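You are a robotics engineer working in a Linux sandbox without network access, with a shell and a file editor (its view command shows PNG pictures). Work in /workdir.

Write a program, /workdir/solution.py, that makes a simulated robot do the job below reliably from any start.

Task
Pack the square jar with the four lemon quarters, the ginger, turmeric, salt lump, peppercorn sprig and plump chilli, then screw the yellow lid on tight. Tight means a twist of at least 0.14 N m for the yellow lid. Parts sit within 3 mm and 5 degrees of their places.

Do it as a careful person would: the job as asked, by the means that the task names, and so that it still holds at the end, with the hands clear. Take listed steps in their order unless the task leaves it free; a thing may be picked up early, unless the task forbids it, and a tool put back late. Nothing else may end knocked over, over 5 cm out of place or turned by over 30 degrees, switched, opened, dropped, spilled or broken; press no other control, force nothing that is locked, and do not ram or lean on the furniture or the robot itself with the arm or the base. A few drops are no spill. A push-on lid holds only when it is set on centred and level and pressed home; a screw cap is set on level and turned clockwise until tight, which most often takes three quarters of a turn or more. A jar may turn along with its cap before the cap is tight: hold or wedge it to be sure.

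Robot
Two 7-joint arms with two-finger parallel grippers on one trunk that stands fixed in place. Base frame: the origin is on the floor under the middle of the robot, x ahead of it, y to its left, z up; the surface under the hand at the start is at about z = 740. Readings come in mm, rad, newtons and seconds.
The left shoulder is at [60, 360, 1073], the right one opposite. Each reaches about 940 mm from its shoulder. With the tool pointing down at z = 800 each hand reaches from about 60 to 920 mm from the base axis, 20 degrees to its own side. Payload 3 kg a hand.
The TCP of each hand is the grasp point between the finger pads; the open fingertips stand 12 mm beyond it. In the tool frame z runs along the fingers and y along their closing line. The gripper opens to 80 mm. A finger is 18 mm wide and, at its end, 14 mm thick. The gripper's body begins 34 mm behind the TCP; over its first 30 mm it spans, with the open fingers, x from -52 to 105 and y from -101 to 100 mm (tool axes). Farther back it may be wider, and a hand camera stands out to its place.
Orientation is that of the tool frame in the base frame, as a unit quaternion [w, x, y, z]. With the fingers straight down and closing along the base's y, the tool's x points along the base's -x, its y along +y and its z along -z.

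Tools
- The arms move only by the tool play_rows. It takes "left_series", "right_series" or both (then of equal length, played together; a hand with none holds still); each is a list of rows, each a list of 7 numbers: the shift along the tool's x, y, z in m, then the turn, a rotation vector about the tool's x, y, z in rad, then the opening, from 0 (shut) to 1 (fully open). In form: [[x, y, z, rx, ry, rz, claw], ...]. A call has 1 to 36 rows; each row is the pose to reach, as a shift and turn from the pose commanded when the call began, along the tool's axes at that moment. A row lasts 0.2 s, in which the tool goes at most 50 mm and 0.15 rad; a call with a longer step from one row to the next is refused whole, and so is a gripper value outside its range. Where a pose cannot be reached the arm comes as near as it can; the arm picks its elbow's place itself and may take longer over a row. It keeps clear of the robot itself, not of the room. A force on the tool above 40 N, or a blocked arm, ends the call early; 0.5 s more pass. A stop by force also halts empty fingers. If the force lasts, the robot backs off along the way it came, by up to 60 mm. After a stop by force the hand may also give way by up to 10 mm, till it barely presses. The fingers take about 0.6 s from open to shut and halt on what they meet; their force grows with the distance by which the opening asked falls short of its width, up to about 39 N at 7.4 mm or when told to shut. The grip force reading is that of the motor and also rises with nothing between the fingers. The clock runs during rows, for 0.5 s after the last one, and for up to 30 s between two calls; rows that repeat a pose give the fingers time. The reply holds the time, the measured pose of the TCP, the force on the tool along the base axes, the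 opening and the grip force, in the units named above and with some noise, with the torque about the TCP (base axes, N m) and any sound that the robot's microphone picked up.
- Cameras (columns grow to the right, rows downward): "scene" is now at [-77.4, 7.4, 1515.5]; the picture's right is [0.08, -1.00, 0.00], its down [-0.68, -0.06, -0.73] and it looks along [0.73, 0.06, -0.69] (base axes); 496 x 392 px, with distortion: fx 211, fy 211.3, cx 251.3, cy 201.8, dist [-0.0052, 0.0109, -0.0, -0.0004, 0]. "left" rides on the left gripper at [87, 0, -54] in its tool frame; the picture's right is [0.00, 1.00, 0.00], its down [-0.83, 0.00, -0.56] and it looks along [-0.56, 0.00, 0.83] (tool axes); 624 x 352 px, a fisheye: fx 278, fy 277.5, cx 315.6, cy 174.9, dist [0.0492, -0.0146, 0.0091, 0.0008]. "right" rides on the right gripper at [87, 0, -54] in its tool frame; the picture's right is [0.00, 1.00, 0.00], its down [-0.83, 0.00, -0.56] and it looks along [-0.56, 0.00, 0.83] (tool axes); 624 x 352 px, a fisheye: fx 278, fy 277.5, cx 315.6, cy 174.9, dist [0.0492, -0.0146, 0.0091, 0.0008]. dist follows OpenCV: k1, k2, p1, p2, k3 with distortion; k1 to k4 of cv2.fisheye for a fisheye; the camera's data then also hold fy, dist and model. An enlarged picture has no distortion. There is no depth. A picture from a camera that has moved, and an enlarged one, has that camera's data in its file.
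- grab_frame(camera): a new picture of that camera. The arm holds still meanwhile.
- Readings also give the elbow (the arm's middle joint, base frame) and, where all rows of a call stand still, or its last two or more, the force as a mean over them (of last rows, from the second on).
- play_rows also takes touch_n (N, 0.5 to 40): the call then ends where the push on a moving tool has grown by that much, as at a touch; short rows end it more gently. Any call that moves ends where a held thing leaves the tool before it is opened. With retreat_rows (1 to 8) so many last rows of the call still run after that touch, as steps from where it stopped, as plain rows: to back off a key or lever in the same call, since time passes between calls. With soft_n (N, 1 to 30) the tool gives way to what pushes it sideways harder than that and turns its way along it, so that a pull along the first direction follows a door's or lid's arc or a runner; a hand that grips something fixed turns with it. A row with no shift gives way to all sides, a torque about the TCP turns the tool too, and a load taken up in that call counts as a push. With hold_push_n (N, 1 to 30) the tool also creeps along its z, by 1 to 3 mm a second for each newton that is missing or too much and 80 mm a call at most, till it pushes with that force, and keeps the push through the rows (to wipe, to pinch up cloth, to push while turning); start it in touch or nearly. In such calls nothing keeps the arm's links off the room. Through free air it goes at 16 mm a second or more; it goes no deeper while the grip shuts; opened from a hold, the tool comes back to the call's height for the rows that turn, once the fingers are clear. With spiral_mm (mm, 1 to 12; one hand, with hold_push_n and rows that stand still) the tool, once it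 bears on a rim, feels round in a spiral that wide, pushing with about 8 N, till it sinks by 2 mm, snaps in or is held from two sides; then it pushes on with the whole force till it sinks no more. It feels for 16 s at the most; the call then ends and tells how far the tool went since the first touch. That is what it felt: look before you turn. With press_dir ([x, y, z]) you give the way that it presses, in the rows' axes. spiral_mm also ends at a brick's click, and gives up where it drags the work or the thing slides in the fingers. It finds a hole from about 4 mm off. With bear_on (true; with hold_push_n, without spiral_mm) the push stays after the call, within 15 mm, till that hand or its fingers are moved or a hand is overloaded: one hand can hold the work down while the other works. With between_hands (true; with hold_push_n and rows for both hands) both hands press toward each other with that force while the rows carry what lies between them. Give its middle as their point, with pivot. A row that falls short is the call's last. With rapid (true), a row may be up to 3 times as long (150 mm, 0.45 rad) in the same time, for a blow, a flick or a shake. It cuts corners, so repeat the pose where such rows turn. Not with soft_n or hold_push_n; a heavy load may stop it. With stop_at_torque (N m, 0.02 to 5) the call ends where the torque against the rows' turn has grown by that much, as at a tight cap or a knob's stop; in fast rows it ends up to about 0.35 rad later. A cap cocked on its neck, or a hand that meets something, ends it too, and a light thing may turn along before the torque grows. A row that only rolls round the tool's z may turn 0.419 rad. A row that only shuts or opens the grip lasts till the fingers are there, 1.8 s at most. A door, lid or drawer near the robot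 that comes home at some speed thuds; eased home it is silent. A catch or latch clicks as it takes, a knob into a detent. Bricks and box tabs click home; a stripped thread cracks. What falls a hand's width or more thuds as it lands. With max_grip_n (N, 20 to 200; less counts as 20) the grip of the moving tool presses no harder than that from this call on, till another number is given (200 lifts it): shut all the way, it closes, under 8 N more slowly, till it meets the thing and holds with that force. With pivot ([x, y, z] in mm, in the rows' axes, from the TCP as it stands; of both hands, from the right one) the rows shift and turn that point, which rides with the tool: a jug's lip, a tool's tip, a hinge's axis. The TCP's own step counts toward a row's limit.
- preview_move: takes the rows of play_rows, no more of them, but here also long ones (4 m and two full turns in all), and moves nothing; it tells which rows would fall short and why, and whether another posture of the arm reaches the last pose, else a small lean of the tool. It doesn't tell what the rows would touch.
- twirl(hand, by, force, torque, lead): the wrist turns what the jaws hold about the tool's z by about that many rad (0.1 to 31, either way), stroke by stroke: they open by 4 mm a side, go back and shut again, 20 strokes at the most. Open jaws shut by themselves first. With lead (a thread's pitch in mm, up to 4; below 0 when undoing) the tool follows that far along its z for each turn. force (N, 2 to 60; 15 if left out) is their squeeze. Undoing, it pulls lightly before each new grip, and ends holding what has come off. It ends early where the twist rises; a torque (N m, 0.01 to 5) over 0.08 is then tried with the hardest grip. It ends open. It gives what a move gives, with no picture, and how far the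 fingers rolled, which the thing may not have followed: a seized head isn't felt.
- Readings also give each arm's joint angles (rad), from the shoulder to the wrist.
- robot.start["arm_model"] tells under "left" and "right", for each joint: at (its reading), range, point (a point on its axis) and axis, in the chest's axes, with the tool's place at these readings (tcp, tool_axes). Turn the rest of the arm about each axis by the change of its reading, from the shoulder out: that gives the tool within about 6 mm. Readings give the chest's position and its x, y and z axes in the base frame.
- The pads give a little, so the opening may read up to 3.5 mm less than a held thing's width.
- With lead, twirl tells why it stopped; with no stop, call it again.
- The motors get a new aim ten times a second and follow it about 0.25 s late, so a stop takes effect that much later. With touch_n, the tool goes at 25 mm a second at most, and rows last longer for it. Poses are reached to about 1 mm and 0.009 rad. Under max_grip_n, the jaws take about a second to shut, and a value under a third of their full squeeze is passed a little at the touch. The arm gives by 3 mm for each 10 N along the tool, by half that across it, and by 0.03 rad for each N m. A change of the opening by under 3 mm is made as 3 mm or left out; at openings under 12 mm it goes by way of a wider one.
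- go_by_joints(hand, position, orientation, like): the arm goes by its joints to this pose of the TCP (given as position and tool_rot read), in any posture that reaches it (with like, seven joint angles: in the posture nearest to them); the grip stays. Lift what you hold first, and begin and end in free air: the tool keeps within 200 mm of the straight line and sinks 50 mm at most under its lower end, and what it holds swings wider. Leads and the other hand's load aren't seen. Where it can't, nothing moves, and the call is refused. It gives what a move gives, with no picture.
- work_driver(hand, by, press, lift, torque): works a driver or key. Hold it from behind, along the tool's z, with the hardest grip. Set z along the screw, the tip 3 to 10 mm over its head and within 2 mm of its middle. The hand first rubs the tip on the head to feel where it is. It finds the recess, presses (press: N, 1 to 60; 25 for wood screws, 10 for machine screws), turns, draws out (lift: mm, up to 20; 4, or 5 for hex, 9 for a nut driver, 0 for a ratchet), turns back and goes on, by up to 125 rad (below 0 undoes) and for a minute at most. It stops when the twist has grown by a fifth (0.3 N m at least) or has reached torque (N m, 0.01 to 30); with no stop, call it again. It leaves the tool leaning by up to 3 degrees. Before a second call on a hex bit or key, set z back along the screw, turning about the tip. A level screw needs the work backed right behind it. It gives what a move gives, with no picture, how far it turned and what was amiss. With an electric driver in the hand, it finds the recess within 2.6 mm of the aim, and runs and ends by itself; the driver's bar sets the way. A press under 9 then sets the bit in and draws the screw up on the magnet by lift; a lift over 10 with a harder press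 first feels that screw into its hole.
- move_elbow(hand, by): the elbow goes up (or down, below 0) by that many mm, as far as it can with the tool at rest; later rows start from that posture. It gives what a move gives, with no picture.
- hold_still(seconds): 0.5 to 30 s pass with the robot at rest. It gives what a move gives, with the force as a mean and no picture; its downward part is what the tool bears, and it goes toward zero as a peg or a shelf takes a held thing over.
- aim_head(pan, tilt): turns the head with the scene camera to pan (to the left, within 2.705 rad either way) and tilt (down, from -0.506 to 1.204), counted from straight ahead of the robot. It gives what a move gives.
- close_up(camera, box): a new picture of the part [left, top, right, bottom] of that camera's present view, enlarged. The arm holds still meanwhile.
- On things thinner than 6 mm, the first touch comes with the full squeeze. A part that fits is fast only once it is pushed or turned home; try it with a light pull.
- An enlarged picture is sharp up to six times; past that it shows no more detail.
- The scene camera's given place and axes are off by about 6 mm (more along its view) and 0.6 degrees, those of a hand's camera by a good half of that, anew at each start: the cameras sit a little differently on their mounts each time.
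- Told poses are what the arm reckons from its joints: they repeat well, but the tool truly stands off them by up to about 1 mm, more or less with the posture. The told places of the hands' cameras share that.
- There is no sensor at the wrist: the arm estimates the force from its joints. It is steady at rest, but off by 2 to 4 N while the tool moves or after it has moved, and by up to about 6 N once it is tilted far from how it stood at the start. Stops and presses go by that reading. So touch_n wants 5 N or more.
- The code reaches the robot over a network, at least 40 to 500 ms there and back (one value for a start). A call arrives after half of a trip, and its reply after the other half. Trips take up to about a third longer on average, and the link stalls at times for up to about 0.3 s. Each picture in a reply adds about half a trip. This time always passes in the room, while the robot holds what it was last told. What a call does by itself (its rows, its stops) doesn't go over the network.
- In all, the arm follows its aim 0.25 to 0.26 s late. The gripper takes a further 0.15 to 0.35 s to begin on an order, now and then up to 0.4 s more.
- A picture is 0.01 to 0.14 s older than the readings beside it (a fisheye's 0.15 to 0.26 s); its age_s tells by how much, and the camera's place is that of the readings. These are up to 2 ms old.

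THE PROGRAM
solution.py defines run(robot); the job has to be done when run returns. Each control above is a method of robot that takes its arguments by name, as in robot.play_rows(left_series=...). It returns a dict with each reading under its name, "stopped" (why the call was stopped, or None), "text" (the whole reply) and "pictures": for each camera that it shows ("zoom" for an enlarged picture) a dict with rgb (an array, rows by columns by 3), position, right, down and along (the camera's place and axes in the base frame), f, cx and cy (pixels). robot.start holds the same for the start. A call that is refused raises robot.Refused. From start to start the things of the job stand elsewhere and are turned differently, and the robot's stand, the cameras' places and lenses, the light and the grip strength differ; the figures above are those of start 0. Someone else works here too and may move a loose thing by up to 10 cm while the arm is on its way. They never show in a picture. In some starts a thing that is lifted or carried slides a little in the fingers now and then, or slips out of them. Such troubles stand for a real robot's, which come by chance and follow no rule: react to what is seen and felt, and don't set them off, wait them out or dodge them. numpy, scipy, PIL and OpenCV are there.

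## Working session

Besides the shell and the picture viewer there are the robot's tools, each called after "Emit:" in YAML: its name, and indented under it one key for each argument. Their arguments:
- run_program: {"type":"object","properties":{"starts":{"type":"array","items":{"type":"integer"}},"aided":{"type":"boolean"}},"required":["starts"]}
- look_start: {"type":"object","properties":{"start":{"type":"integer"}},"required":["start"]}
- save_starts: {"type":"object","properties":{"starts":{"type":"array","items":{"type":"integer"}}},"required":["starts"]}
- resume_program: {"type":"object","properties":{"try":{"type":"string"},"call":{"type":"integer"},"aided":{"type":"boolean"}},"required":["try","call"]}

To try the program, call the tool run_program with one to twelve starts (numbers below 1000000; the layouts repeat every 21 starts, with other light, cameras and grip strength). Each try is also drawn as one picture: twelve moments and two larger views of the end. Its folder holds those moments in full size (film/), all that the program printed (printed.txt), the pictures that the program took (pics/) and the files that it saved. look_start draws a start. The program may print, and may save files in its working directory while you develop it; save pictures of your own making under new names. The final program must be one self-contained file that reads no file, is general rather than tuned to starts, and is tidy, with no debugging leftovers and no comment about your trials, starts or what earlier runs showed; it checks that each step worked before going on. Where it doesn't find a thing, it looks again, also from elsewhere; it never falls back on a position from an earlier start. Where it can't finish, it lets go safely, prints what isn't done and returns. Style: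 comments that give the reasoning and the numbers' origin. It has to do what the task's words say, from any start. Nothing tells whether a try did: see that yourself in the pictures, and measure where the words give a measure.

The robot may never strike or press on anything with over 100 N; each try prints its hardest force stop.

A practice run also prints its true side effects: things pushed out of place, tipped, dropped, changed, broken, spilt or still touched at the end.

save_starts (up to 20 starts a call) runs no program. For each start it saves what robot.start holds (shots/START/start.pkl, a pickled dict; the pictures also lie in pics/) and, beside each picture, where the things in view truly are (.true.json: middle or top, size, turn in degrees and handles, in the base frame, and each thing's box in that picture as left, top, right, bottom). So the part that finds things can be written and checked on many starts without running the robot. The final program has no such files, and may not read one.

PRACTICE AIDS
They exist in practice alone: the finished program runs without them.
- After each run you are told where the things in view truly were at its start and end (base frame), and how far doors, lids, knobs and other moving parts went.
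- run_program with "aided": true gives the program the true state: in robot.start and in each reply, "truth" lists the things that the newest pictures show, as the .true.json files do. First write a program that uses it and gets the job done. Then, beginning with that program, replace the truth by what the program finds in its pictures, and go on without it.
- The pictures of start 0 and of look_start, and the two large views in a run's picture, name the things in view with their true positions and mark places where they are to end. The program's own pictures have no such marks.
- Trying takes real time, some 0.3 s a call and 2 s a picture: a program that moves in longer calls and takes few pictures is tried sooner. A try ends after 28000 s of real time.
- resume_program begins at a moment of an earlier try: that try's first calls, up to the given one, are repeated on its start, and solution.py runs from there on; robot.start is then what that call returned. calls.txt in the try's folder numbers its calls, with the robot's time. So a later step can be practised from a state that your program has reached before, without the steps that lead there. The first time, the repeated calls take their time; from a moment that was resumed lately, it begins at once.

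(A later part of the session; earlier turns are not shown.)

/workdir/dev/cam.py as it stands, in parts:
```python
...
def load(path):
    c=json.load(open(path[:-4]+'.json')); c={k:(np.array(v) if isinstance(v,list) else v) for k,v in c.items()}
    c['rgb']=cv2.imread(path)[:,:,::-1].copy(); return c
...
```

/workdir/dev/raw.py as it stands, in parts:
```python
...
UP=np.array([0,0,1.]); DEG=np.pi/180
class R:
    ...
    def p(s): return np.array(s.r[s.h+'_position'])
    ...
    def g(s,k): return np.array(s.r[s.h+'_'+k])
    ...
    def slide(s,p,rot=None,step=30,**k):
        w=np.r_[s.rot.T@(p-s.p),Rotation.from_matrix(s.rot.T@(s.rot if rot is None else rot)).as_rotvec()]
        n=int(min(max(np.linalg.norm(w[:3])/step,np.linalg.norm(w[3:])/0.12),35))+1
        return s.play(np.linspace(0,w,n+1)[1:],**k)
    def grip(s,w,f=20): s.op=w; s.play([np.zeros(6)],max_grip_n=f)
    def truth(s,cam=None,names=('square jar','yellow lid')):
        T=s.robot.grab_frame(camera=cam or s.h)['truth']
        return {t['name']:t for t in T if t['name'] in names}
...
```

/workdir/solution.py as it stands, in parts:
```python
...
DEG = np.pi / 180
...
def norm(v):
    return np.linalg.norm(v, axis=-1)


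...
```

View /workdir/runs/033_start31/film.png

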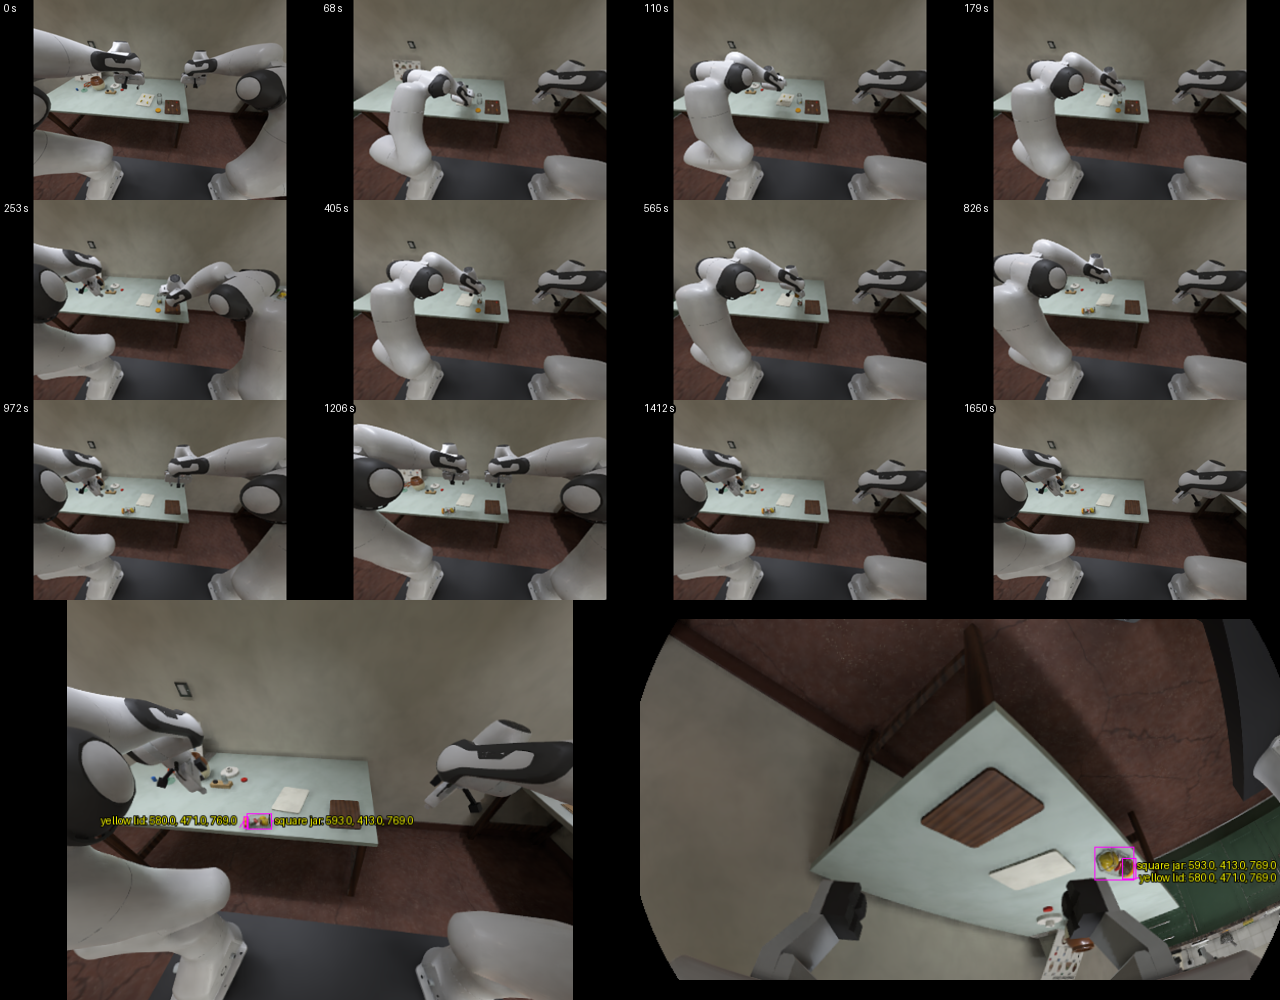

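```bash
cd /workdir && ls runs/033_start31 runs/033_start31/film; grep -n "" runs/033_start31/calls.txt | awk -F: '$1>=312 && $1<=345' | cut -c1-260; python - <<'EOF'
import pickle,cv2,numpy as np
L=pickle.load(open('runs/033_start31/log.pkl','rb'))
for i in range(60,66):
    e=L[i]; r=e['reading']; print(i,e['cam'],e['tags'],r['time_s'],r['left_position'],r['left_gripper_width'],r['left_gripper_force'],r['left_force'])
ims=[cv2.imdecode(L[i]['pic']['rgb'],1)[...,::-1] for i in (60,61,62,63)]
cv2.imwrite('/tmp/a.png',np.vstack([np.hstack(ims[:2]),np.hstack(ims[2:])]))
EOF
```

```text
runs/033_start31:
calls.txt
film
film.png
log.pkl
out.txt
pics
printed.txt
solution.py

runs/033_start31/film:
00_0s.png
01_68s.png
02_110s.png
03_179s.png
04_253s.png
05_405s.png
06_565s.png
07_826s.png
08_972s.png
09_1206s.png
10_1412s.png
11_1650s.png
312:312 731.5 s play_rows
313:313 732.7 s play_rows
314:314 734.1 s play_rows
315:315 735.0 s play_rows
316:316 736.2 s play_rows
317:317 737.7 s play_rows
318:318 741.1 s go_by_joints
319:319 742.6 s play_rows
320:320 744.4 s play_rows
321:321 746.4 s play_rows
322:322 750.6 s go_by_joints
323:323 750.8 s grab_frame
324:324 755.0 s go_by_joints
325:325 755.3 s grab_frame
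326:326 760.1 s go_by_joints
327:327 762.1 s go_by_joints
328:328 763.6 s play_rows
329:329 763.9 s grab_frame
330:330 765.4 s play_rows
331:331 767.6 s play_rows
332:332 769.6 s play_rows
333:333 770.8 s play_rows
334:334 772.2 s play_rows
335:335 773.6 s play_rows
336:336 774.6 s play_rows
337:337 775.9 s play_rows
338:338 777.5 s play_rows
339:339 779.9 s go_by_joints
340:340 781.3 s play_rows
341:341 781.5 s grab_frame
342:342 784.6 s go_by_joints
343:343 784.9 s grab_frame
344:344 790.0 s go_by_joints
345:345 794.8 s go_by_joints
60 left ['look', 'move_jar', 'g', 'step', 'attempt'] 763.6 [729.6, 106.3, 963.1] 75.8 0.0 [-1.0, 2.3, -0.1]
61 left ['look', 'look_from', 'survey', 'g', 'step'] 781.3 [605.2, 269.9, 1099.1] 80.0 0.1 [-0.6, 1.6, -2.8]
62 right ['look', 'look_from', 'survey', 'g', 'step'] 784.6 [605.1, 270.4, 1099.1] 80.0 0.0 [-0.5, 2.3, -2.5]
63 left ['look', 'look_from', 'survey', 'g', 'step'] 794.8 [710.5, 270.4, 1039.9] 80.0 0.0 [-2.1, 1.8, -0.5]
64 right ['look', 'look_from', 'survey', 'g', 'step'] 800.9 [479.5, 520.5, 1080.1] 80.0 0.1 [-1.3, 0.7, 0.9]
65 right ['look', 'look_from', 'survey', 'g', 'step'] 812.0 [479.6, 520.4, 1080.1] 80.0 0.1 [0.0, 0.1, 0.7]
```

View /tmp/a.png

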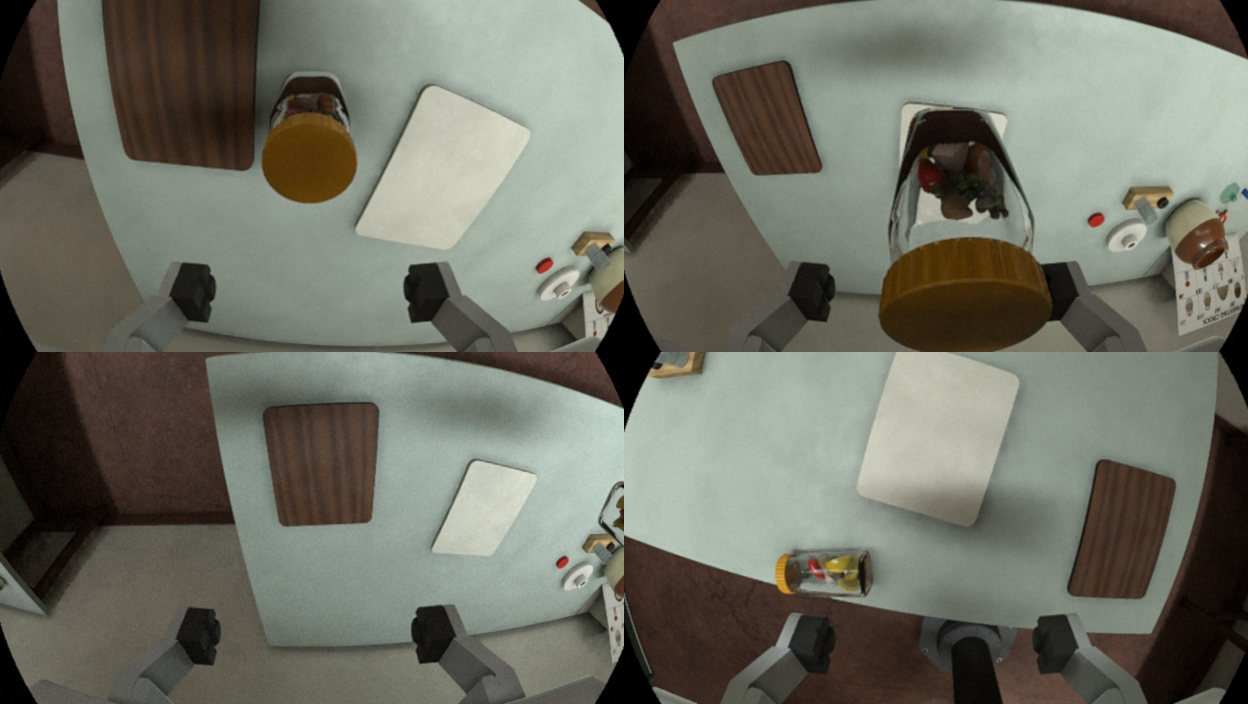

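```bash
cd /workdir && for d in runs/0[12]*_start* runs/033*; do [ -f $d/out.txt ] && { echo "== $d"; grep -E "move_jar \[|moved square jar|moved yellow|screw$| seat|Trouble|Trying|fetch lid|BELIEVED|!!!" $d/out.txt | grep -v "not in sight" | cut -c1-130; }; done > /tmp/o.txt; grep -c "==" /tmp/o.txt; awk '/== runs\/033/{f=1} f' /tmp/o.txt | grep -vE "play_rows|fetch lid|screw$" | head -150
```

```text
45
== runs/033_start1000
[322] #36 move_jar [740.6  92.7] [744. 108.]
   [349] moved square jar [743.0, 92.0, 804.0] -> [745.0, 104.0, 804.0] yaw -86.0 -87.0 tilt 0
       seat [-0.4 -0.5  0.1]
   [496] moved yellow lid [745.0, 104.0, 957.0] -> [743.0, 104.0, 867.0] yaw -67.0 -67.0 tilt 0
   [654] moved yellow lid [743.0, 104.0, 867.0] -> [744.0, 104.0, 863.0] yaw -67.0 -68.0 tilt 0
== runs/033_start1007
       survey #12  jar 0.8/2 | lid 1.5 | pep 2.7 | chi 3.2 | gin 2.6 | tur 1.4 | sal 3.1 | lem 5.6 | lem 5.4 | lem 4.9 | lem 1.9 |
Trouble: the ginger is no longer there
       confirm gin 2.8 doubt 0.40 BELIEVED
Trouble: the turmeric is no longer there
       confirm tur 1.5 doubt 0.43 BELIEVED
       survey #56  jar 0.7/2 | lid 0.9 | gin 239.3 !!![ 700.2 -140.7] boards ['0.21', '0.22'] jar 0.53
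Trouble: the ginger is no longer there
       survey #61  jar 0.2/2 | lid 1.2 | gin 239.7 !!![ 700.  -141.1] boards ['0.21', '0.22'] jar 0.54
       confirm gin 239.7 !!![ 700.  -141.1] doubt 2.65 BELIEVED
Trouble: the fingers missed the ginger
       seat [ 0.6 -0.1  0.4]
   [643] moved square jar [745.0, 89.0, 804.0] -> [744.0, 94.0, 804.0] yaw -86.0 -85.0 tilt 0
   [643] moved yellow lid [746.0, 90.0, 958.0] -> [744.0, 94.0, 867.0] yaw -95.0 -93.0 tilt 0
   [796] moved yellow lid [745.0, 94.0, 867.0] -> [746.0, 95.0, 863.0] yaw -93.0 -95.0 tilt 0
== runs/033_start1008
       seat [-0.  -0.6  0.2]
   [508] moved yellow lid [752.0, 124.0, 957.0] -> [752.0, 125.0, 867.0] yaw -118.0 -118.0 tilt 0
   [668] moved yellow lid [751.0, 125.0, 867.0] -> [754.0, 126.0, 863.0] yaw -118.0 -119.0 tilt 0
   [668] moved square jar [751.0, 125.0, 804.0] -> [754.0, 126.0, 804.0] yaw -89.0 -91.0 tilt 0
== runs/033_start1010
[92] #12 move_jar [825.7 120.3] [804. 108.]
   [119] moved square jar [825.0, 120.0, 804.0] -> [806.0, 108.0, 804.0] yaw -107.0 -107.0 tilt 0
       seat [-0.9 -0.   0.5]
   [539] moved yellow lid [806.0, 107.0, 957.0] -> [804.0, 108.0, 867.0] yaw -126.0 -126.0 tilt 0
   [703] moved yellow lid [805.0, 107.0, 867.0] -> [806.0, 108.0, 863.0] yaw -126.0 -128.0 tilt 0
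== runs/033_start1013
[481] #46 move_jar [772.9 110.2] [768.  96.]
   [513] moved square jar [774.0, 110.0, 804.0] -> [768.0, 97.0, 804.0] yaw -91.0 -92.0 tilt 0
       seat [-0.   0.1 -0.4]
   [579] moved yellow lid [767.0, 97.0, 958.0] -> [768.0, 97.0, 867.0] yaw -80.0 -80.0 tilt 0
   [746] moved yellow lid [770.0, 98.0, 867.0] -> [771.0, 98.0, 863.0] yaw -80.0 -80.0 tilt 0
== runs/033_start1016
[444] #46 move_jar [796.6 113.7] [792. 108.]
Trouble: the jar is no longer there
[486] #51 move_jar [796.5 114. ] [792. 108.]
       confirm jar 1.1/-1 doubt 0.57 BELIEVED
   [516] moved square jar [797.0, 115.0, 804.0] -> [791.0, 107.0, 804.0] yaw -68.0 -68.0 tilt 0
       seat [-0.1  0.2  0.8]
   [580] moved yellow lid [791.0, 106.0, 955.0] -> [792.0, 108.0, 867.0] yaw -87.0 -87.0 tilt 0
   [736] moved yellow lid [792.0, 107.0, 867.0] -> [794.0, 107.0, 863.0] yaw -87.0 -90.0 tilt 0
== runs/033_start1020
[458] #46 move_jar [803.7 135.1] [792. 132.]
   [487] moved square jar [804.0, 135.0, 804.0] -> [792.0, 132.0, 804.0] yaw -114.0 -113.0 tilt 0
       seat [0.1 0.3 0.4]
   [548] moved yellow lid [792.0, 132.0, 954.0] -> [794.0, 132.0, 867.0] yaw -99.0 -99.0 tilt 0
   [713] moved yellow lid [795.0, 132.0, 867.0] -> [795.0, 132.0, 863.0] yaw -99.0 -99.0 tilt 0
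== runs/033_start1089
[444] #46 move_jar [791.8 131.9] [804. 120.]
   [471] moved square jar [794.0, 133.0, 804.0] -> [805.0, 121.0, 804.0] yaw -79.0 -80.0 tilt 0
   [509] moved yellow lid [679.0, 147.0, 748.0] -> [589.0, 145.0, 748.0] yaw -82.0 -77.0 tilt 0
Trouble: the lid is no longer there
       seat [-0.  -0.4  0.4]
   [576] moved yellow lid [804.0, 122.0, 957.0] -> [806.0, 121.0, 867.0] yaw -62.0 -62.0 tilt 0
   [744] moved yellow lid [806.0, 120.0, 867.0] -> [805.0, 119.0, 863.0] yaw -62.0 -64.0 tilt 0
== runs/033_start1090
[391] #36 move_jar [801.2 110.1] [816. 120.]
   [422] moved square jar [801.0, 111.0, 804.0] -> [816.0, 120.0, 804.0] yaw -90.0 -90.0 tilt 0
[556] #49 move_jar [816.4 119.3] [780.  96.]
   [591] moved square jar [816.0, 120.0, 804.0] -> [780.0, 96.0, 804.0] yaw -90.0 -89.0 tilt 0
[613] #54 move_jar [780.9  95.4] [780.  96.]
[669] #59 move_jar [780.3  96. ] [780.  96.]
       seat [-0.1 -0.1  0.1]
   [773] moved yellow lid [780.0, 95.0, 955.0] -> [780.0, 97.0, 867.0] yaw -97.0 -97.0 tilt 0
   [952] moved yellow lid [780.0, 98.0, 867.0] -> [780.0, 97.0, 863.0] yaw -97.0 -98.0 tilt 0
[956] #73 move_jar [778.6  95.8] [801.2 110.1]
   [985] moved square jar [780.0, 97.0, 804.0] -> [804.0, 100.0, 804.0] yaw -92.0 -93.0 tilt 0
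   [985] moved yellow lid [780.0, 97.0, 863.0] -> [804.0, 100.0, 863.0] yaw -98.0 -99.0 tilt 0
== runs/033_start15
[345] #36 move_jar [806.4 101.9] [792. 120.]
   [370] moved square jar [807.0, 104.0, 804.0] -> [793.0, 120.0, 804.0] yaw -102.0 -99.0 tilt 0
       seat [-0.1 -0.1  0.1]
   [520] moved yellow lid [795.0, 118.0, 956.0] -> [794.0, 119.0, 867.0] yaw -143.0 -143.0 tilt 0
   [677] moved square jar [795.0, 119.0, 804.0] -> [798.0, 120.0, 804.0] yaw -99.0 -102.0 tilt 0
   [677] moved yellow lid [795.0, 119.0, 867.0] -> [798.0, 120.0, 863.0] yaw -143.0 -146.0 tilt 0
== runs/033_start3
       seat [0.  0.3 0.7]
   [492] moved square jar [763.0, 105.0, 804.0] -> [757.0, 119.0, 804.0] yaw -70.0 -72.0 tilt 0
   [492] moved yellow lid [765.0, 104.0, 957.0] -> [757.0, 119.0, 867.0] yaw -96.0 -98.0 tilt 0
   [662] moved yellow lid [757.0, 118.0, 867.0] -> [757.0, 118.0, 863.0] yaw -98.0 -103.0 tilt 0
== runs/033_start31
[483] #46 move_jar [768.  114.5] [732. 108.]
   [516] moved square jar [769.0, 114.0, 804.0] -> [734.0, 107.0, 804.0] yaw -79.0 -79.0 tilt 0
       seat [-0.2 -0.1  0.3]
   [581] moved yellow lid [734.0, 108.0, 955.0] -> [733.0, 107.0, 867.0] yaw -70.0 -70.0 tilt 0
   [751] moved yellow lid [733.0, 106.0, 867.0] -> [733.0, 106.0, 863.0] yaw -69.0 -70.0 tilt 0
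[755] #60 move_jar [729.6 106. ] [768.  114.5]
   [781] moved square jar [733.0, 106.0, 804.0] -> [613.0, 281.0, 1041.0] yaw -81.0 -89.0 tilt 5
   [781] moved yellow lid [733.0, 106.0, 863.0] -> [608.0, 281.0, 1100.0] yaw -70.0 -79.0 tilt 5
   [795] moved square jar [613.0, 282.0, 1041.0] -> [593.0, 413.0, 769.0] yaw -89.0 -167.0 tilt 90
   [795] moved yellow lid [608.0, 282.0, 1100.0] -> [580.0, 471.0, 769.0] yaw -79.0 13.0 tilt 90
```

```bash
cd /workdir && cat dev/res.py; cat dev/raw.py; head -c 600 dev/model.py; grep -E "fetch lid|fetch width 5|held lid| seat|moved square" runs/033_start3/out.txt runs/033_start1007/out.txt
```

```text
# ======== resume harness: RES=dict(cal=..., load=...) is set by the experiment file
exec_model=None
def make(robot):
    robot.start.update(MODEL)
    global find_mount
    find_mount=lambda v:None
    robot.start['pictures']={h:robot.grab_frame(camera=h)['pictures'][h] for h in HANDS}
    job=Job(robot)
    for h,(m,t) in CAL.items():
        hand=job.hands[h]; hand.mount,hand.tilt=np.array(m),np.array(t)*DEG; hand.opening=0.0 if hand.holds else hand.width
        for (n,st),(p,_,_) in STATIONS.items():
            if n==h and norm(hand.p-p)<5: hand.station=st
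    job.calibrate=lambda:None
    return job
def peek(job,tag,cam='left',names=('square jar','yellow lid')):
    T=job.robot.grab_frame(camera=cam)['truth']
    print('PEEK',tag,[(t['name'][:9],t['centre'],t['yaw'],t['tilt']) for t in T if t['name'] in names]); return {t['name']:t for t in T}
import numpy as np
from scipy.spatial.transform import Rotation
np.set_printoptions(precision=1,suppress=True,linewidth=200)
UP=np.array([0,0,1.]); DEG=np.pi/180
class R:
    def __init__(s,robot,h='left'): s.robot=robot; s.r=robot.start; s.h=h; s.op=0
    @property
    def p(s): return np.array(s.r[s.h+'_position'])
    @property
    def rot(s): return Rotation.from_quat(s.r[s.h+'_tool_rot'],scalar_first=True).as_matrix()
    def g(s,k): return np.array(s.r[s.h+'_'+k])
    def play(s,steps,**k):
        s.r=s.robot.play_rows(**{s.h+'_series':[[*(np.array(x[:3])/1000).tolist(),*map(float,x[3:]),s.op/80] for x in steps]},**k); return s.r['stopped']
    def slide(s,p,rot=None,step=30,**k):
        w=np.r_[s.rot.T@(p-s.p),Rotation.from_matrix(s.rot.T@(s.rot if rot is None else rot)).as_rotvec()]
        n=int(min(max(np.linalg.norm(w[:3])/step,np.linalg.norm(w[3:])/0.12),35))+1
        return s.play(np.linspace(0,w,n+1)[1:],**k)
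    def grip(s,w,f=20): s.op=w; s.play([np.zeros(6)],max_grip_n=f)
    def truth(s,cam=None,names=('square jar','yellow lid')):
        T=s.robot.grab_frame(camera=cam or s.h)['truth']
        return {t['name']:t for t in T if t['name'] in names}
    def say(s,tag,cam=None):
        T=s.truth(cam); print(tag,s.p,s.g('force'),s.g('gripper_width'),[(n[:3],t['centre'],t['yaw'],t['tilt']) for n,t in T.items()])
        return T
MODEL={'arm_model': {'left': {'at': [0.07697, -0.35221, 0.11205, 2.49931, 0.0459, 0.99344, 0.15725], 'range': [[-2.86234, 2.86234], [-1.72788, 1.72788], [-2.86234, 2.86234], [0.10472, 3.03687], [-2.86234, 2.86234], [-0.57596, 3.12414], [-3.64774, 2.07694]], 'point': [[60.0, 360.0, 0.0], [60.0, 360.0, 0.0], [-48.7, 368.4, 296.6], [27.3, 353.3, 324.9], [388.9, 292.2, 184.2], [388.9, 292.2, 184.2], [475.8, 278.4, 77.2]], 'axis': [[0.0, 0.0, -1.0], [0.0769, 0.997, 0.0], [0.344, -0.0265, -0.9386], [0.1811, 0.9827, 0.0386], [-0.8274, 0.131, 0.5461], [0.1566, 0.9877, 0.0002], [0.0003, -0.0002, 1.0]],runs/033_start3/out.txt:[447] #46 fetch lid [626.2 134.4] left facing 225 lean 0 cost 0.0
runs/033_start3/out.txt:       fetch width 57.3 force 34.0
runs/033_start3/out.txt:held lid [-0.3  0.  -1.6] -2.3
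runs/033_start3/out.txt:       seat [0.  0.3 0.7]
runs/033_start3/out.txt:   [492] moved square jar [763.0, 105.0, 804.0] -> [757.0, 119.0, 804.0] yaw -70.0 -72.0 tilt 0
runs/033_start1007/out.txt:[598] #66 fetch lid [632.9 127.5] left facing 195 lean 0 cost 0.0
runs/033_start1007/out.txt:       fetch width 57.5 force 19.8
runs/033_start1007/out.txt:held lid [ 0.1  0.  -1.6] -2.4
runs/033_start1007/out.txt:       seat [ 0.6 -0.1  0.4]
runs/033_start1007/out.txt:   [643] moved square jar [745.0, 89.0, 804.0] -> [744.0, 94.0, 804.0] yaw -86.0 -85.0 tilt 0
```

```bash
cd /workdir && cat > /tmp/x.py <<'EOF'
def run(robot):
    r=R(robot); r.op=76
    out=open('out.txt','w',buffering=1)
    rot0=r.rot.copy(); z=r.p[2]
    print('start',r.p,file=out)
    def lid():
        t=r.truth()['yellow lid']; return np.array(t['centre'],float),t['yaw'],t['tilt']
    for k in range(24):
        for F in (200,20):
            c,yaw,_=lid()
            rot=rot0@Rotation.from_rotvec([0,0,(k*1.7-20)*DEG]).as_matrix()
            r.slide(np.r_[c[:2],z],rot)
            c0,y0,_=lid()
            r.grip(0,F); w,f=r.g('gripper_width'),r.g('gripper_force')
            c1,y1,_=lid()
            r.grip(76,F)
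            c2,y2,t2=lid()
            face=np.degrees(np.arctan2(r.rot[1,1],r.rot[0,1]))
            print(k,F,'rel %.1f'%((face-y1)%360),'w',w,'f',f,'pre',(c0-c)@r.rot,'grip',(c1-c0)@r.rot,'open',(c2-c1)@r.rot,'off',(c2-r.p)@r.rot,t2,file=out)
EOF
cat dev/raw.py /tmp/x.py > solution.py
```

```text
(no output)
```

Emit:
resume_program:
  try: "033_start31"
  call: 331
  aided: true

```text
start 31: the program ran to its end; ended at 1046 s after 336 calls; force stops 0; side effects: none; picture: runs/034_start31/film.png
truly, at the start (base frame, mm): square jar middle [769.0, 114.0, 804.0], turned -79.0 degrees; lemon quarter middle [768.0, 328.0, 759.0], turned -62.0 degrees; lemon quarter middle [750.0, 250.0, 759.0], turned -37.0 degrees; lemon quarter middle [863.0, 312.0, 759.0], turned -45.0 degrees; lemon quarter middle [847.0, 238.0, 759.0], turned -70.0 degrees; ginger knob middle [654.0, 1.0, 759.0], turned -47.0 degrees; turmeric finger middle [664.0, -83.0, 758.0], turned -32.0 degrees; rock salt lump middle [721.0, -38.0, 759.0], turned -122.0 degrees; peppercorn sprig middle [778.0, 11.0, 757.0], turned -37.0 degrees; plump chilli middle [784.0, -86.0, 757.0], turned -40.0 degrees; yellow lid middle [646.0, 114.0, 748.0], turned -84.0 degrees; spice board middle [722.0, -37.0, 745.0], turned -87.0 degrees
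truly, at the end (base frame, mm): square jar middle [701.0, 190.0, 804.0], turned -97.0 degrees; yellow lid middle [701.0, 190.0, 863.0], turned -87.0 degrees; lemon board middle [813.0, 304.0, 745.0], turned -103.0 degrees; spice board middle [722.0, -37.0, 745.0], turned -87.0 degrees
```

```bash
cd /workdir; cat $(ls -d runs/* | tail -1)/out.txt
```

```text
start [730.3 106.  862.1]
0 200 rel 189.4 w 57.3 f 31.2 pre [0. 0. 0.] grip [0. 0. 0.] open [0.4 9.4 0. ] off [ 0.7  9.2 -0.7] 0
0 20 rel 189.4 w 57.4 f 18.2 pre [0. 0. 0.] grip [0. 0. 0.] open [0. 0. 0.] off [ 0.3  0.3 -1.1] 0
1 200 rel 187.7 w 57.4 f 31.4 pre [0. 0. 0.] grip [0. 0. 0.] open [-0.2  8.9  0.1] off [-0.4  9.1 -0.9] 0
1 20 rel 187.5 w 57.8 f 17.6 pre [-0.5  0.9  0. ] grip [ 0.5 -0.9 -0. ] open [-0.9  1.8  0. ] off [-1.3  1.4 -0.8] 0
2 200 rel 186.0 w 57.4 f 30.9 pre [0. 0. 0.] grip [0. 0. 0.] open [-0.5 -8.  -0. ] off [ 0.  -8.2 -0.7] 0
2 20 rel 186.1 w 57.9 f 18.7 pre [0. 0. 0.] grip [0. 0. 0.] open [0.5 8.  0.1] off [ 0.4  8.2 -0.9] 0
3 200 rel 184.4 w 58.0 f 31.2 pre [0. 0. 0.] grip [0. 0. 0.] open [0. 0. 0.] off [-0.2 -0.2 -1.2] 0
3 20 rel 185.4 w 58.0 f 18.7 pre [0. 0. 0.] grip [0. 0. 0.] open [-0.2  7.6 -0. ] off [ 0.   7.5 -0.9] 0
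4 200 rel 182.5 w 58.0 f 31.3 pre [0. 0. 0.] grip [ 0.4 -0.9 -0. ] open [-0.3  8.5  0.1] off [-0.   8.1 -1.1] 0
4 20 rel 182.5 w 58.3 f 18.2 pre [0. 0. 0.] grip [0. 0. 0.] open [0. 0. 0.] off [-0.1  0.4 -1.2] 0
5 200 rel 181.0 w 58.0 f 31.3 pre [0. 0. 0.] grip [-0.4  0.9  0. ] open [0. 0. 0.] off [-0.6  0.2 -0.4] 0
5 20 rel 181.0 w 58.3 f 17.7 pre [0. 0. 0.] grip [ 0.4 -0.9 -0. ] open [-0.4  0.9  0. ] off [ 0.7  0.5 -1.3] 0
6 200 rel 179.2 w 58.0 f 30.5 pre [0. 0. 0.] grip [0. 0. 0.] open [0. 0. 0.] off [-0.3  0.3 -0.8] 0
6 20 rel 179.2 w 58.3 f 18.5 pre [0. 0. 0.] grip [0. 0. 0.] open [ 0.2  8.5 -1. ] off [ 0.1  8.4 -2.1] 1
7 200 rel 180.4 w 58.0 f 31.1 pre [-0.8  9.2  0. ] grip [ 0.8 -9.2 -0. ] open [-0.8  9.2  1. ] off [-0.2  9.1  0. ] 0
7 20 rel 180.3 w 58.3 f 18.6 pre [0. 0. 0.] grip [0. 0. 0.] open [0. 0. 0.] off [-0.3  0.  -1.2] 0
8 200 rel 179.0 w 58.0 f 30.8 pre [0. 0. 0.] grip [0. 0. 0.] open [0. 0. 0.] off [-0.3 -0.1 -1.2] 0
8 20 rel 178.0 w 58.2 f 18.5 pre [0. 0. 0.] grip [0. 0. 0.] open [ 0.7 -6.  -0. ] off [ 1.3 -6.1 -0.3] 0
9 200 rel 175.9 w 57.8 f 31.2 pre [0. 0. 0.] grip [0. 0. 0.] open [-0.2  9.2 -0.9] off [-0.9  9.2 -1.9] 2
9 20 rel 175.4 w 58.2 f 18.0 pre [-1.3  9.  -0.9] grip [ 0.3 -9.2  1.9] open [-0.3  9.2  0.1] off [-1.   9.4 -0.8] 0
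10 200 rel 173.2 w 57.6 f 31.5 pre [0. 0. 0.] grip [0. 0. 0.] open [ 0.3  8.3 -0.9] off [ 0.6  8.4 -2. ] 2
10 20 rel 172.4 w 57.8 f 18.3 pre [ 1.   9.4 -1. ] grip [-1.2 -8.5  2. ] open [0.5 7.3 0. ] off [-0.3  7.5 -1. ] 0
11 200 rel 170.9 w 57.1 f 31.0 pre [0. 0. 0.] grip [0. 0. 0.] open [-0.3 -9.2 -1.1] off [ 0.1 -8.9 -1.9] 2
11 20 rel 170.8 w 57.8 f 19.0 pre [ 0.7 -9.  -1.1] grip [0.3 9.2 2.1] open [0. 0. 0.] off [ 0.5 -0.  -0.6] 0
12 200 rel 168.9 w 57.1 f 30.9 pre [0. 0. 0.] grip [0. 0. 0.] open [0. 0. 0.] off [ 0.3  0.3 -1.2] 0
12 20 rel 168.9 w 57.3 f 18.2 pre [0. 0. 0.] grip [0. 0. 0.] open [-0.4  9.   0.1] off [-0.3  9.4 -1.4] 0
13 200 rel 171.2 w 57.3 f 30.8 pre [ 0.8  9.2 -1.9] grip [ 1.1 -8.9  0.9] open [-0.4 -5.1  1. ] off [ 1.4 -4.9 -0.7] 0
13 20 rel 171.2 w 57.3 f 18.1 pre [0. 0. 0.] grip [0. 0. 0.] open [-0.2 -6.1 -0. ] off [-0.4 -6.3 -0.8] 0
14 200 rel 169.6 w 57.1 f 31.2 pre [0. 0. 0.] grip [0. 0. 0.] open [ 0.1  9.1 -0.9] off [ 0.2  9.6 -2.1] 0
14 20 rel 167.6 w 56.9 f 18.9 pre [0.1 9.1 0.1] grip [-0.2 -8.1 -1.1] open [1.1 9.1 1.1] off [ 1.4  9.5 -1.1] 2
15 200 rel 166.8 w 56.9 f 30.4 pre [-0.2  3.   1. ] grip [ 0.2 -3.  -1. ] open [-0.2  3.   1. ] off [ 0.1  3.1 -1.7] 0
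15 20 rel 166.9 w 57.0 f 18.7 pre [0. 0. 0.] grip [0. 0. 0.] open [ 1.1 -1.9 -0. ] off [ 0.7 -1.7 -1.1] 0
16 200 rel 166.5 w 56.9 f 30.8 pre [0. 0. 0.] grip [0. 0. 0.] open [-0.4  9.   0.1] off [-0.3  8.9 -1. ] 0
16 20 rel 166.9 w 56.9 f 17.0 pre [0.7 9.  0.1] grip [ 0.3 -9.  -0.1] open [ 0.3 -9.  -1.1] off [ 1.4 -9.3 -2.6] 3
17 200 rel 167.7 w 56.9 f 31.6 pre [ 1.1 -9.  -0.1] grip [-0.1  8.   1.1] open [ 0.1 -9.  -0.1] off [ 1.1 -9.3 -1.7] 2
17 20 rel 167.6 w 57.4 f 18.2 pre [  1.1 -10.   -0.1] grip [ 0.9 10.   1.1] open [-1. -3. -0.] off [ 0.7 -2.7 -0.7] 0
18 200 rel 166.7 w 56.9 f 31.3 pre [0. 0. 0.] grip [0. 0. 0.] open [-0. -1. -0.] off [-0.3 -1.5 -1.9] 0
18 20 rel 166.9 w 57.4 f 18.2 pre [0. 0. 0.] grip [0. 0. 0.] open [ -0.2 -10.   -0.1] off [-0.1 -9.4 -0.4] 0
19 200 rel 164.9 w 57.1 f 31.2 pre [-0.1 -1.  -0. ] grip [0.1 1.  0. ] open [ 0.5 10.  -0.9] off [ 0.6  9.6 -2.3] 2
19 20 rel 165.9 w 57.0 f 18.3 pre [ 0.5 10.   1.1] grip [  0.5 -10.   -2.1] open [-0.5 10.   1.1] off [ 0.8  9.7 -0.2] 2
20 200 rel 165.6 w 56.9 f 31.4 pre [0.5 6.  1. ] grip [ 0.6 -5.1 -0. ] open [0. 0. 0.] off [ 1.2  0.5 -1.6] 0
20 20 rel 165.6 w 57.1 f 18.6 pre [0. 0. 0.] grip [0. 0. 0.] open [0. 0. 0.] off [ 0.3  0.1 -1.5] 0
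21 200 rel 163.6 w 57.3 f 30.4 pre [0. 0. 0.] grip [-1.   0.1 -1. ] open [1.  8.9 1.1] off [-0.7  9.6 -0.9] 0
21 20 rel 166.6 w 56.9 f 18.8 pre [-0.9 10.2 -0.9] grip [-1.1 -9.9 -0.1] open [-0.  -9.  -1.1] off [-1.6 -9.4 -2.8] 3
22 200 rel 167.1 w 56.9 f 30.8 pre [ -0.4 -10.   -0.2] grip [-0.6 10.2  1.2] open [0.3 2.  1. ] off [-1.4  2.3 -0.4] 0
22 20 rel 167.1 w 57.0 f 18.6 pre [0. 0. 0.] grip [0. 0. 0.] open [ 1.3 -5.2 -0.1] off [ 2.1 -5.  -1.5] 0
23 200 rel 164.2 w 57.1 f 30.2 pre [0. 0. 0.] grip [0. 0. 0.] open [-0.4  9.2 -1. ] off [-0.8  9.4 -1.9] 1
23 20 rel 166.2 w 56.9 f 16.7 pre [-0.4  9.2  1.1] grip [ 0.4 -9.2 -1.1] open [ 0.1 -5.1  0.9] off [ 0.5 -5.5 -0.7] 0
```

```bash
cd /workdir && cat > /tmp/x.py <<'EOF'
def run(robot):
    r=R(robot); r.op=76
    out=open('out.txt','w',buffering=1)
    rot0=r.rot.copy()
    rng=np.random.default_rng(0)
    def lid():
        t=r.truth()['yellow lid']; return np.array(t['centre'],float),t['yaw'],t['tilt']
    c,_,_=lid()
    for tip in (866,864,862,860,858,857,856,854,852,848+2):
        res=[]
        for k in range(7):
            rot=rot0@Rotation.from_rotvec([0,0,rng.uniform(-25,25)*DEG]).as_matrix()
            r.slide(np.r_[c[:2],tip+12],rot)
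            c0,_,_=lid(); pre=np.linalg.norm((c0-c)[:2])
            r.grip(0,200); w=r.g('gripper_width'); p=r.p
            r.grip(76,200)
            c,y2,t2=lid()
            off=((c-p)@r.rot)[1]
            res.append('%s%.0f%s'%('*'*int(pre>2.5),off,'t%d'%t2 if t2 else ''))
        print(tip,w,res,file=out)
EOF
cat dev/raw.py /tmp/x.py > solution.py
```

```text
(no output)
```

Emit:
resume_program:
  try: "033_start31"
  call: 331
  aided: true

```text
start 31: the program ran to its end; ended at 1143 s after 351 calls; force stops 0; side effects: pj lid is still touched; picture: runs/035_start31/film.png
truly, at the start (base frame, mm): square jar middle [769.0, 114.0, 804.0], turned -79.0 degrees; lemon quarter middle [768.0, 328.0, 759.0], turned -62.0 degrees; lemon quarter middle [750.0, 250.0, 759.0], turned -37.0 degrees; lemon quarter middle [863.0, 312.0, 759.0], turned -45.0 degrees; lemon quarter middle [847.0, 238.0, 759.0], turned -70.0 degrees; ginger knob middle [654.0, 1.0, 759.0], turned -47.0 degrees; turmeric finger middle [664.0, -83.0, 758.0], turned -32.0 degrees; rock salt lump middle [721.0, -38.0, 759.0], turned -122.0 degrees; peppercorn sprig middle [778.0, 11.0, 757.0], turned -37.0 degrees; plump chilli middle [784.0, -86.0, 757.0], turned -40.0 degrees; yellow lid middle [646.0, 114.0, 748.0], turned -84.0 degrees; spice board middle [722.0, -37.0, 745.0], turned -87.0 degrees
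truly, at the end (base frame, mm): square jar middle [743.0, 92.0, 804.0], turned -75.0 degrees; yellow lid middle [743.0, 92.0, 863.0], turned -64.0 degrees; spice board middle [722.0, -38.0, 745.0], turned -87.0 degrees; lemon board middle [809.0, 288.0, 745.0], turned -97.0 degrees
```

```bash
cd /workdir; cat $(ls -d runs/* | tail -1)/out.txt
```

```text
866 57.1 ['-0', '0', '-0', '-0', '0', '-0', '-0']
864 57.1 ['-0', '-0', '0', '0', '0', '-0', '-0']
862 57.1 ['-5', '-9', '-1', '-6', '-8', '-0', '0']
860 57.4 ['0', '-0', '-0', '-0', '0', '-0', '0']
858 57.3 ['-0', '-0', '-0', '-0', '0', '-0', '0']
857 57.9 ['0', '-0', '-0', '-0', '-0', '-0', '-0']
856 57.3 ['-2', '0', '0', '1', '0', '9', '-7']
854 57.1 ['-0', '-0', '-0', '0', '-0', '-0', '0']
852 57.4 ['0', '0', '0', '0', '0', '-1', '0']
850 58.0 ['9', '*-0', '0', '-6', '-1', '0', '9']
```

```bash
cd /workdir && cat > /tmp/x.py <<'EOF'
def run(robot):
    r=R(robot); r.op=76
    out=open('out.txt','w',buffering=1)
    rot0=r.rot.copy()
    rng=np.random.default_rng(1)
    def lid():
        t=r.truth()['yellow lid']; return np.array(t['centre'],float),t['yaw'],t['tilt']
    c,_,_=lid()
    for tip in np.arange(866,848.9,-0.5):
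        res=[]
        for k in range(5):
            rot=rot0@Rotation.from_rotvec([0,0,rng.uniform(-25,25)*DEG]).as_matrix()
            r.slide(np.r_[c[:2],tip+12],rot)
            r.grip(0,200); w=r.g('gripper_width'); p=r.p
            r.grip(76,200)
            c,y2,t2=lid()
            off=((c-p)@r.rot)[1]
            res.append('%.1f:%.0f%s'%(p[2]-12,off,'t%d'%t2 if t2 else ''))
            if abs(off)>7.5:
                side=np.sign(off)*r.rot[:,1]
                r.slide(r.p+3*side); c1,_,_=lid()
                if (c1-c)@side>1.5:
                    r.slide(r.p-3*UP); f=r.g('force'); c2,_,t=lid(); r.slide(r.p+3*side); c3,_,_=lid(); r.slide(r.p+3*UP)
                    res.append('STUCK down: f%s moved %.0f tilt %d; then follows %.0f'%(f,(c2-c1)@side,t,(c3-c2)@side))
                c,_,_=lid()
        print(tip,w,res,file=out)
EOF
cat dev/raw.py /tmp/x.py > solution.py
```

```text
(no output)
```

Emit:
resume_program:
  try: "033_start31"
  call: 331
  aided: true

```text
start 31: the program ran to its end; ended at 1683 s after 768 calls; force stops 0; side effects: none; picture: runs/036_start31/film.png
truly, at the start (base frame, mm): square jar middle [769.0, 114.0, 804.0], turned -79.0 degrees; lemon quarter middle [768.0, 328.0, 759.0], turned -62.0 degrees; lemon quarter middle [750.0, 250.0, 759.0], turned -37.0 degrees; lemon quarter middle [863.0, 312.0, 759.0], turned -45.0 degrees; lemon quarter middle [847.0, 238.0, 759.0], turned -70.0 degrees; ginger knob middle [654.0, 1.0, 759.0], turned -47.0 degrees; turmeric finger middle [664.0, -83.0, 758.0], turned -32.0 degrees; rock salt lump middle [721.0, -38.0, 759.0], turned -122.0 degrees; peppercorn sprig middle [778.0, 11.0, 757.0], turned -37.0 degrees; plump chilli middle [784.0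, -86.0, 757.0], turned -40.0 degrees; yellow lid middle [646.0, 114.0, 748.0], turned -84.0 degrees; spice board middle [722.0, -37.0, 745.0], turned -87.0 degrees
truly, at the end (base frame, mm): square jar middle [735.0, 138.0, 804.0], turned -29.0 degrees; yellow lid middle [735.0, 138.0, 863.0], turned -18.0 degrees; lemon board middle [809.0, 288.0, 745.0], turned -97.0 degrees; spice board middle [722.0, -37.0, 745.0], turned -87.0 degrees
```

```bash
cd /workdir; cat $(ls -d runs/* | tail -1)/out.txt
```

```text
866.0 57.4 ['866.1:-0', '866.0:-0', '865.9:-0', '866.1:0', '866.0:-0']
865.5 57.0 ['865.1:-0', '865.4:0', '865.8:-0', '865.1:-0', '866.3:0']
865.0 57.4 ['864.9:-0', '865.0:-0', '864.7:-1', '865.0:0', '864.8:0']
864.5 57.4 ['864.6:-1', '864.5:-1', '864.8:-0', '864.6:-0', '864.4:0']
864.0 57.4 ['864.1:-0', '864.0:-0', '863.8:-0', '863.6:0', '864.5:1']
863.5 57.4 ['863.9:0', '863.3:-1', '863.3:0', '863.4:-0', '863.4:-0']
863.0 57.3 ['863.4:0', '862.9:-0', '862.9:-0', '862.9:0', '862.9:-0']
862.5 57.1 ['863.3:-1', '861.6:-0', '863.0:-0', '862.6:0', '862.7:-0']
862.0 57.6 ['861.8:8', '861.8:-0', '861.7:2', '862.3:-9', '862.7:-0']
861.5 57.6 ['861.6:6', '861.2:0', '861.6:8', '861.5:-0', '861.9:-1']
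861.0 57.4 ['860.7:1', '860.7:0', '861.1:0', '861.1:-1', '861.5:0']
860.5 57.0 ['860.4:0', '860.2:0', '861.3:-1', '860.0:-0', '860.3:-0']
860.0 57.8 ['860.5:-0', '859.7:1', '860.4:0', '859.6:-0', '859.5:-0']
859.5 57.3 ['860.4:-0', '858.9:0', '859.1:-0', '860.2:0', '859.2:0']
859.0 57.4 ['859.6:-0', '858.4:-0', '859.2:-0', '858.7:0', '859.1:0']
858.5 57.4 ['858.1:-0', '858.3:0', '858.6:0', '858.7:0', '858.5:0']
858.0 57.8 ['857.7:0', '858.1:-0', '858.0:-0', '858.1:-0', '858.2:0']
857.5 57.8 ['857.4:-1', '857.7:0', '857.0:-0', '858.0:-0', '857.2:-0']
857.0 57.9 ['857.0:0', '857.0:-0', '856.9:0', '857.3:0', '856.8:0']
856.5 57.8 ['856.8:0', '856.6:-0', '856.4:-8', '856.1:-4', '857.2:0']
856.0 57.8 ['856.0:-6', '855.1:0', '856.7:0', '855.7:8', '856.2:-1']
855.5 57.9 ['855.6:8', '855.4:6', '855.5:0', '855.2:0', '855.9:-7']
855.0 58.0 ['855.0:0', '855.2:0', '855.1:-0', '855.2:-1', '854.7:-0']
854.5 57.1 ['854.6:-0', '854.3:-0', '854.4:-0', '854.4:0', '854.6:0']
854.0 57.1 ['854.4:-0', '853.4:-1', '854.5:0', '853.9:-0', '854.0:0']
853.5 57.6 ['854.1:0', '854.2:0', '853.2:0', '853.2:-0', '853.3:-0']
853.0 57.8 ['853.2:0', '853.4:0', '852.8:1', '852.8:0', '852.9:-0']
852.5 57.9 ['852.7:-0', '852.3:0', '852.2:-0', '853.0:-0', '852.6:-0']
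852.0 57.9 ['852.0:-0', '851.9:0', '851.9:-0', '851.8:-0', '851.9:-0']
851.5 58.0 ['851.7:-0', '851.8:0', '850.8:-5', '851.9:1', '851.2:-0']
851.0 58.0 ['851.7:0', '850.2:9', 'STUCK down: f[-2.1  1.1  1.5] moved -0 tilt 0; then follows 0', '851.5:1', '850.5:-8', '850.5:-7']
850.5 57.3 ['851.1:-0', '850.2:9', '850.9:-10', '851.5:0', '849.8:9t1', 'STUCK down: f[-1.9  0.7  1.7] moved 0 tilt 2; then follows 3']
850.0 57.1 ['850.2:-5', '849.8:9t1', 'STUCK down: f[-1.9  0.7  0.9] moved 0 tilt 2; then follows 3', '850.2:9t1', 'STUCK down: f[-0.7  1.4  1.9] moved 0 tilt 0; then follows 2', '850.6:-9t1', 'STUCK down: f[-1.6  4.3  5.4] moved -0 tilt 2; then follows 3', '850.3:-1']
849.5 57.0 ['849.4:0', '849.7:3', '849.4:0', '849.7:-0', '849.4:-3']
849.0 57.8 ['849.0:0', '849.1:0', '849.2:0', '848.5:-0', '848.5:0']
```

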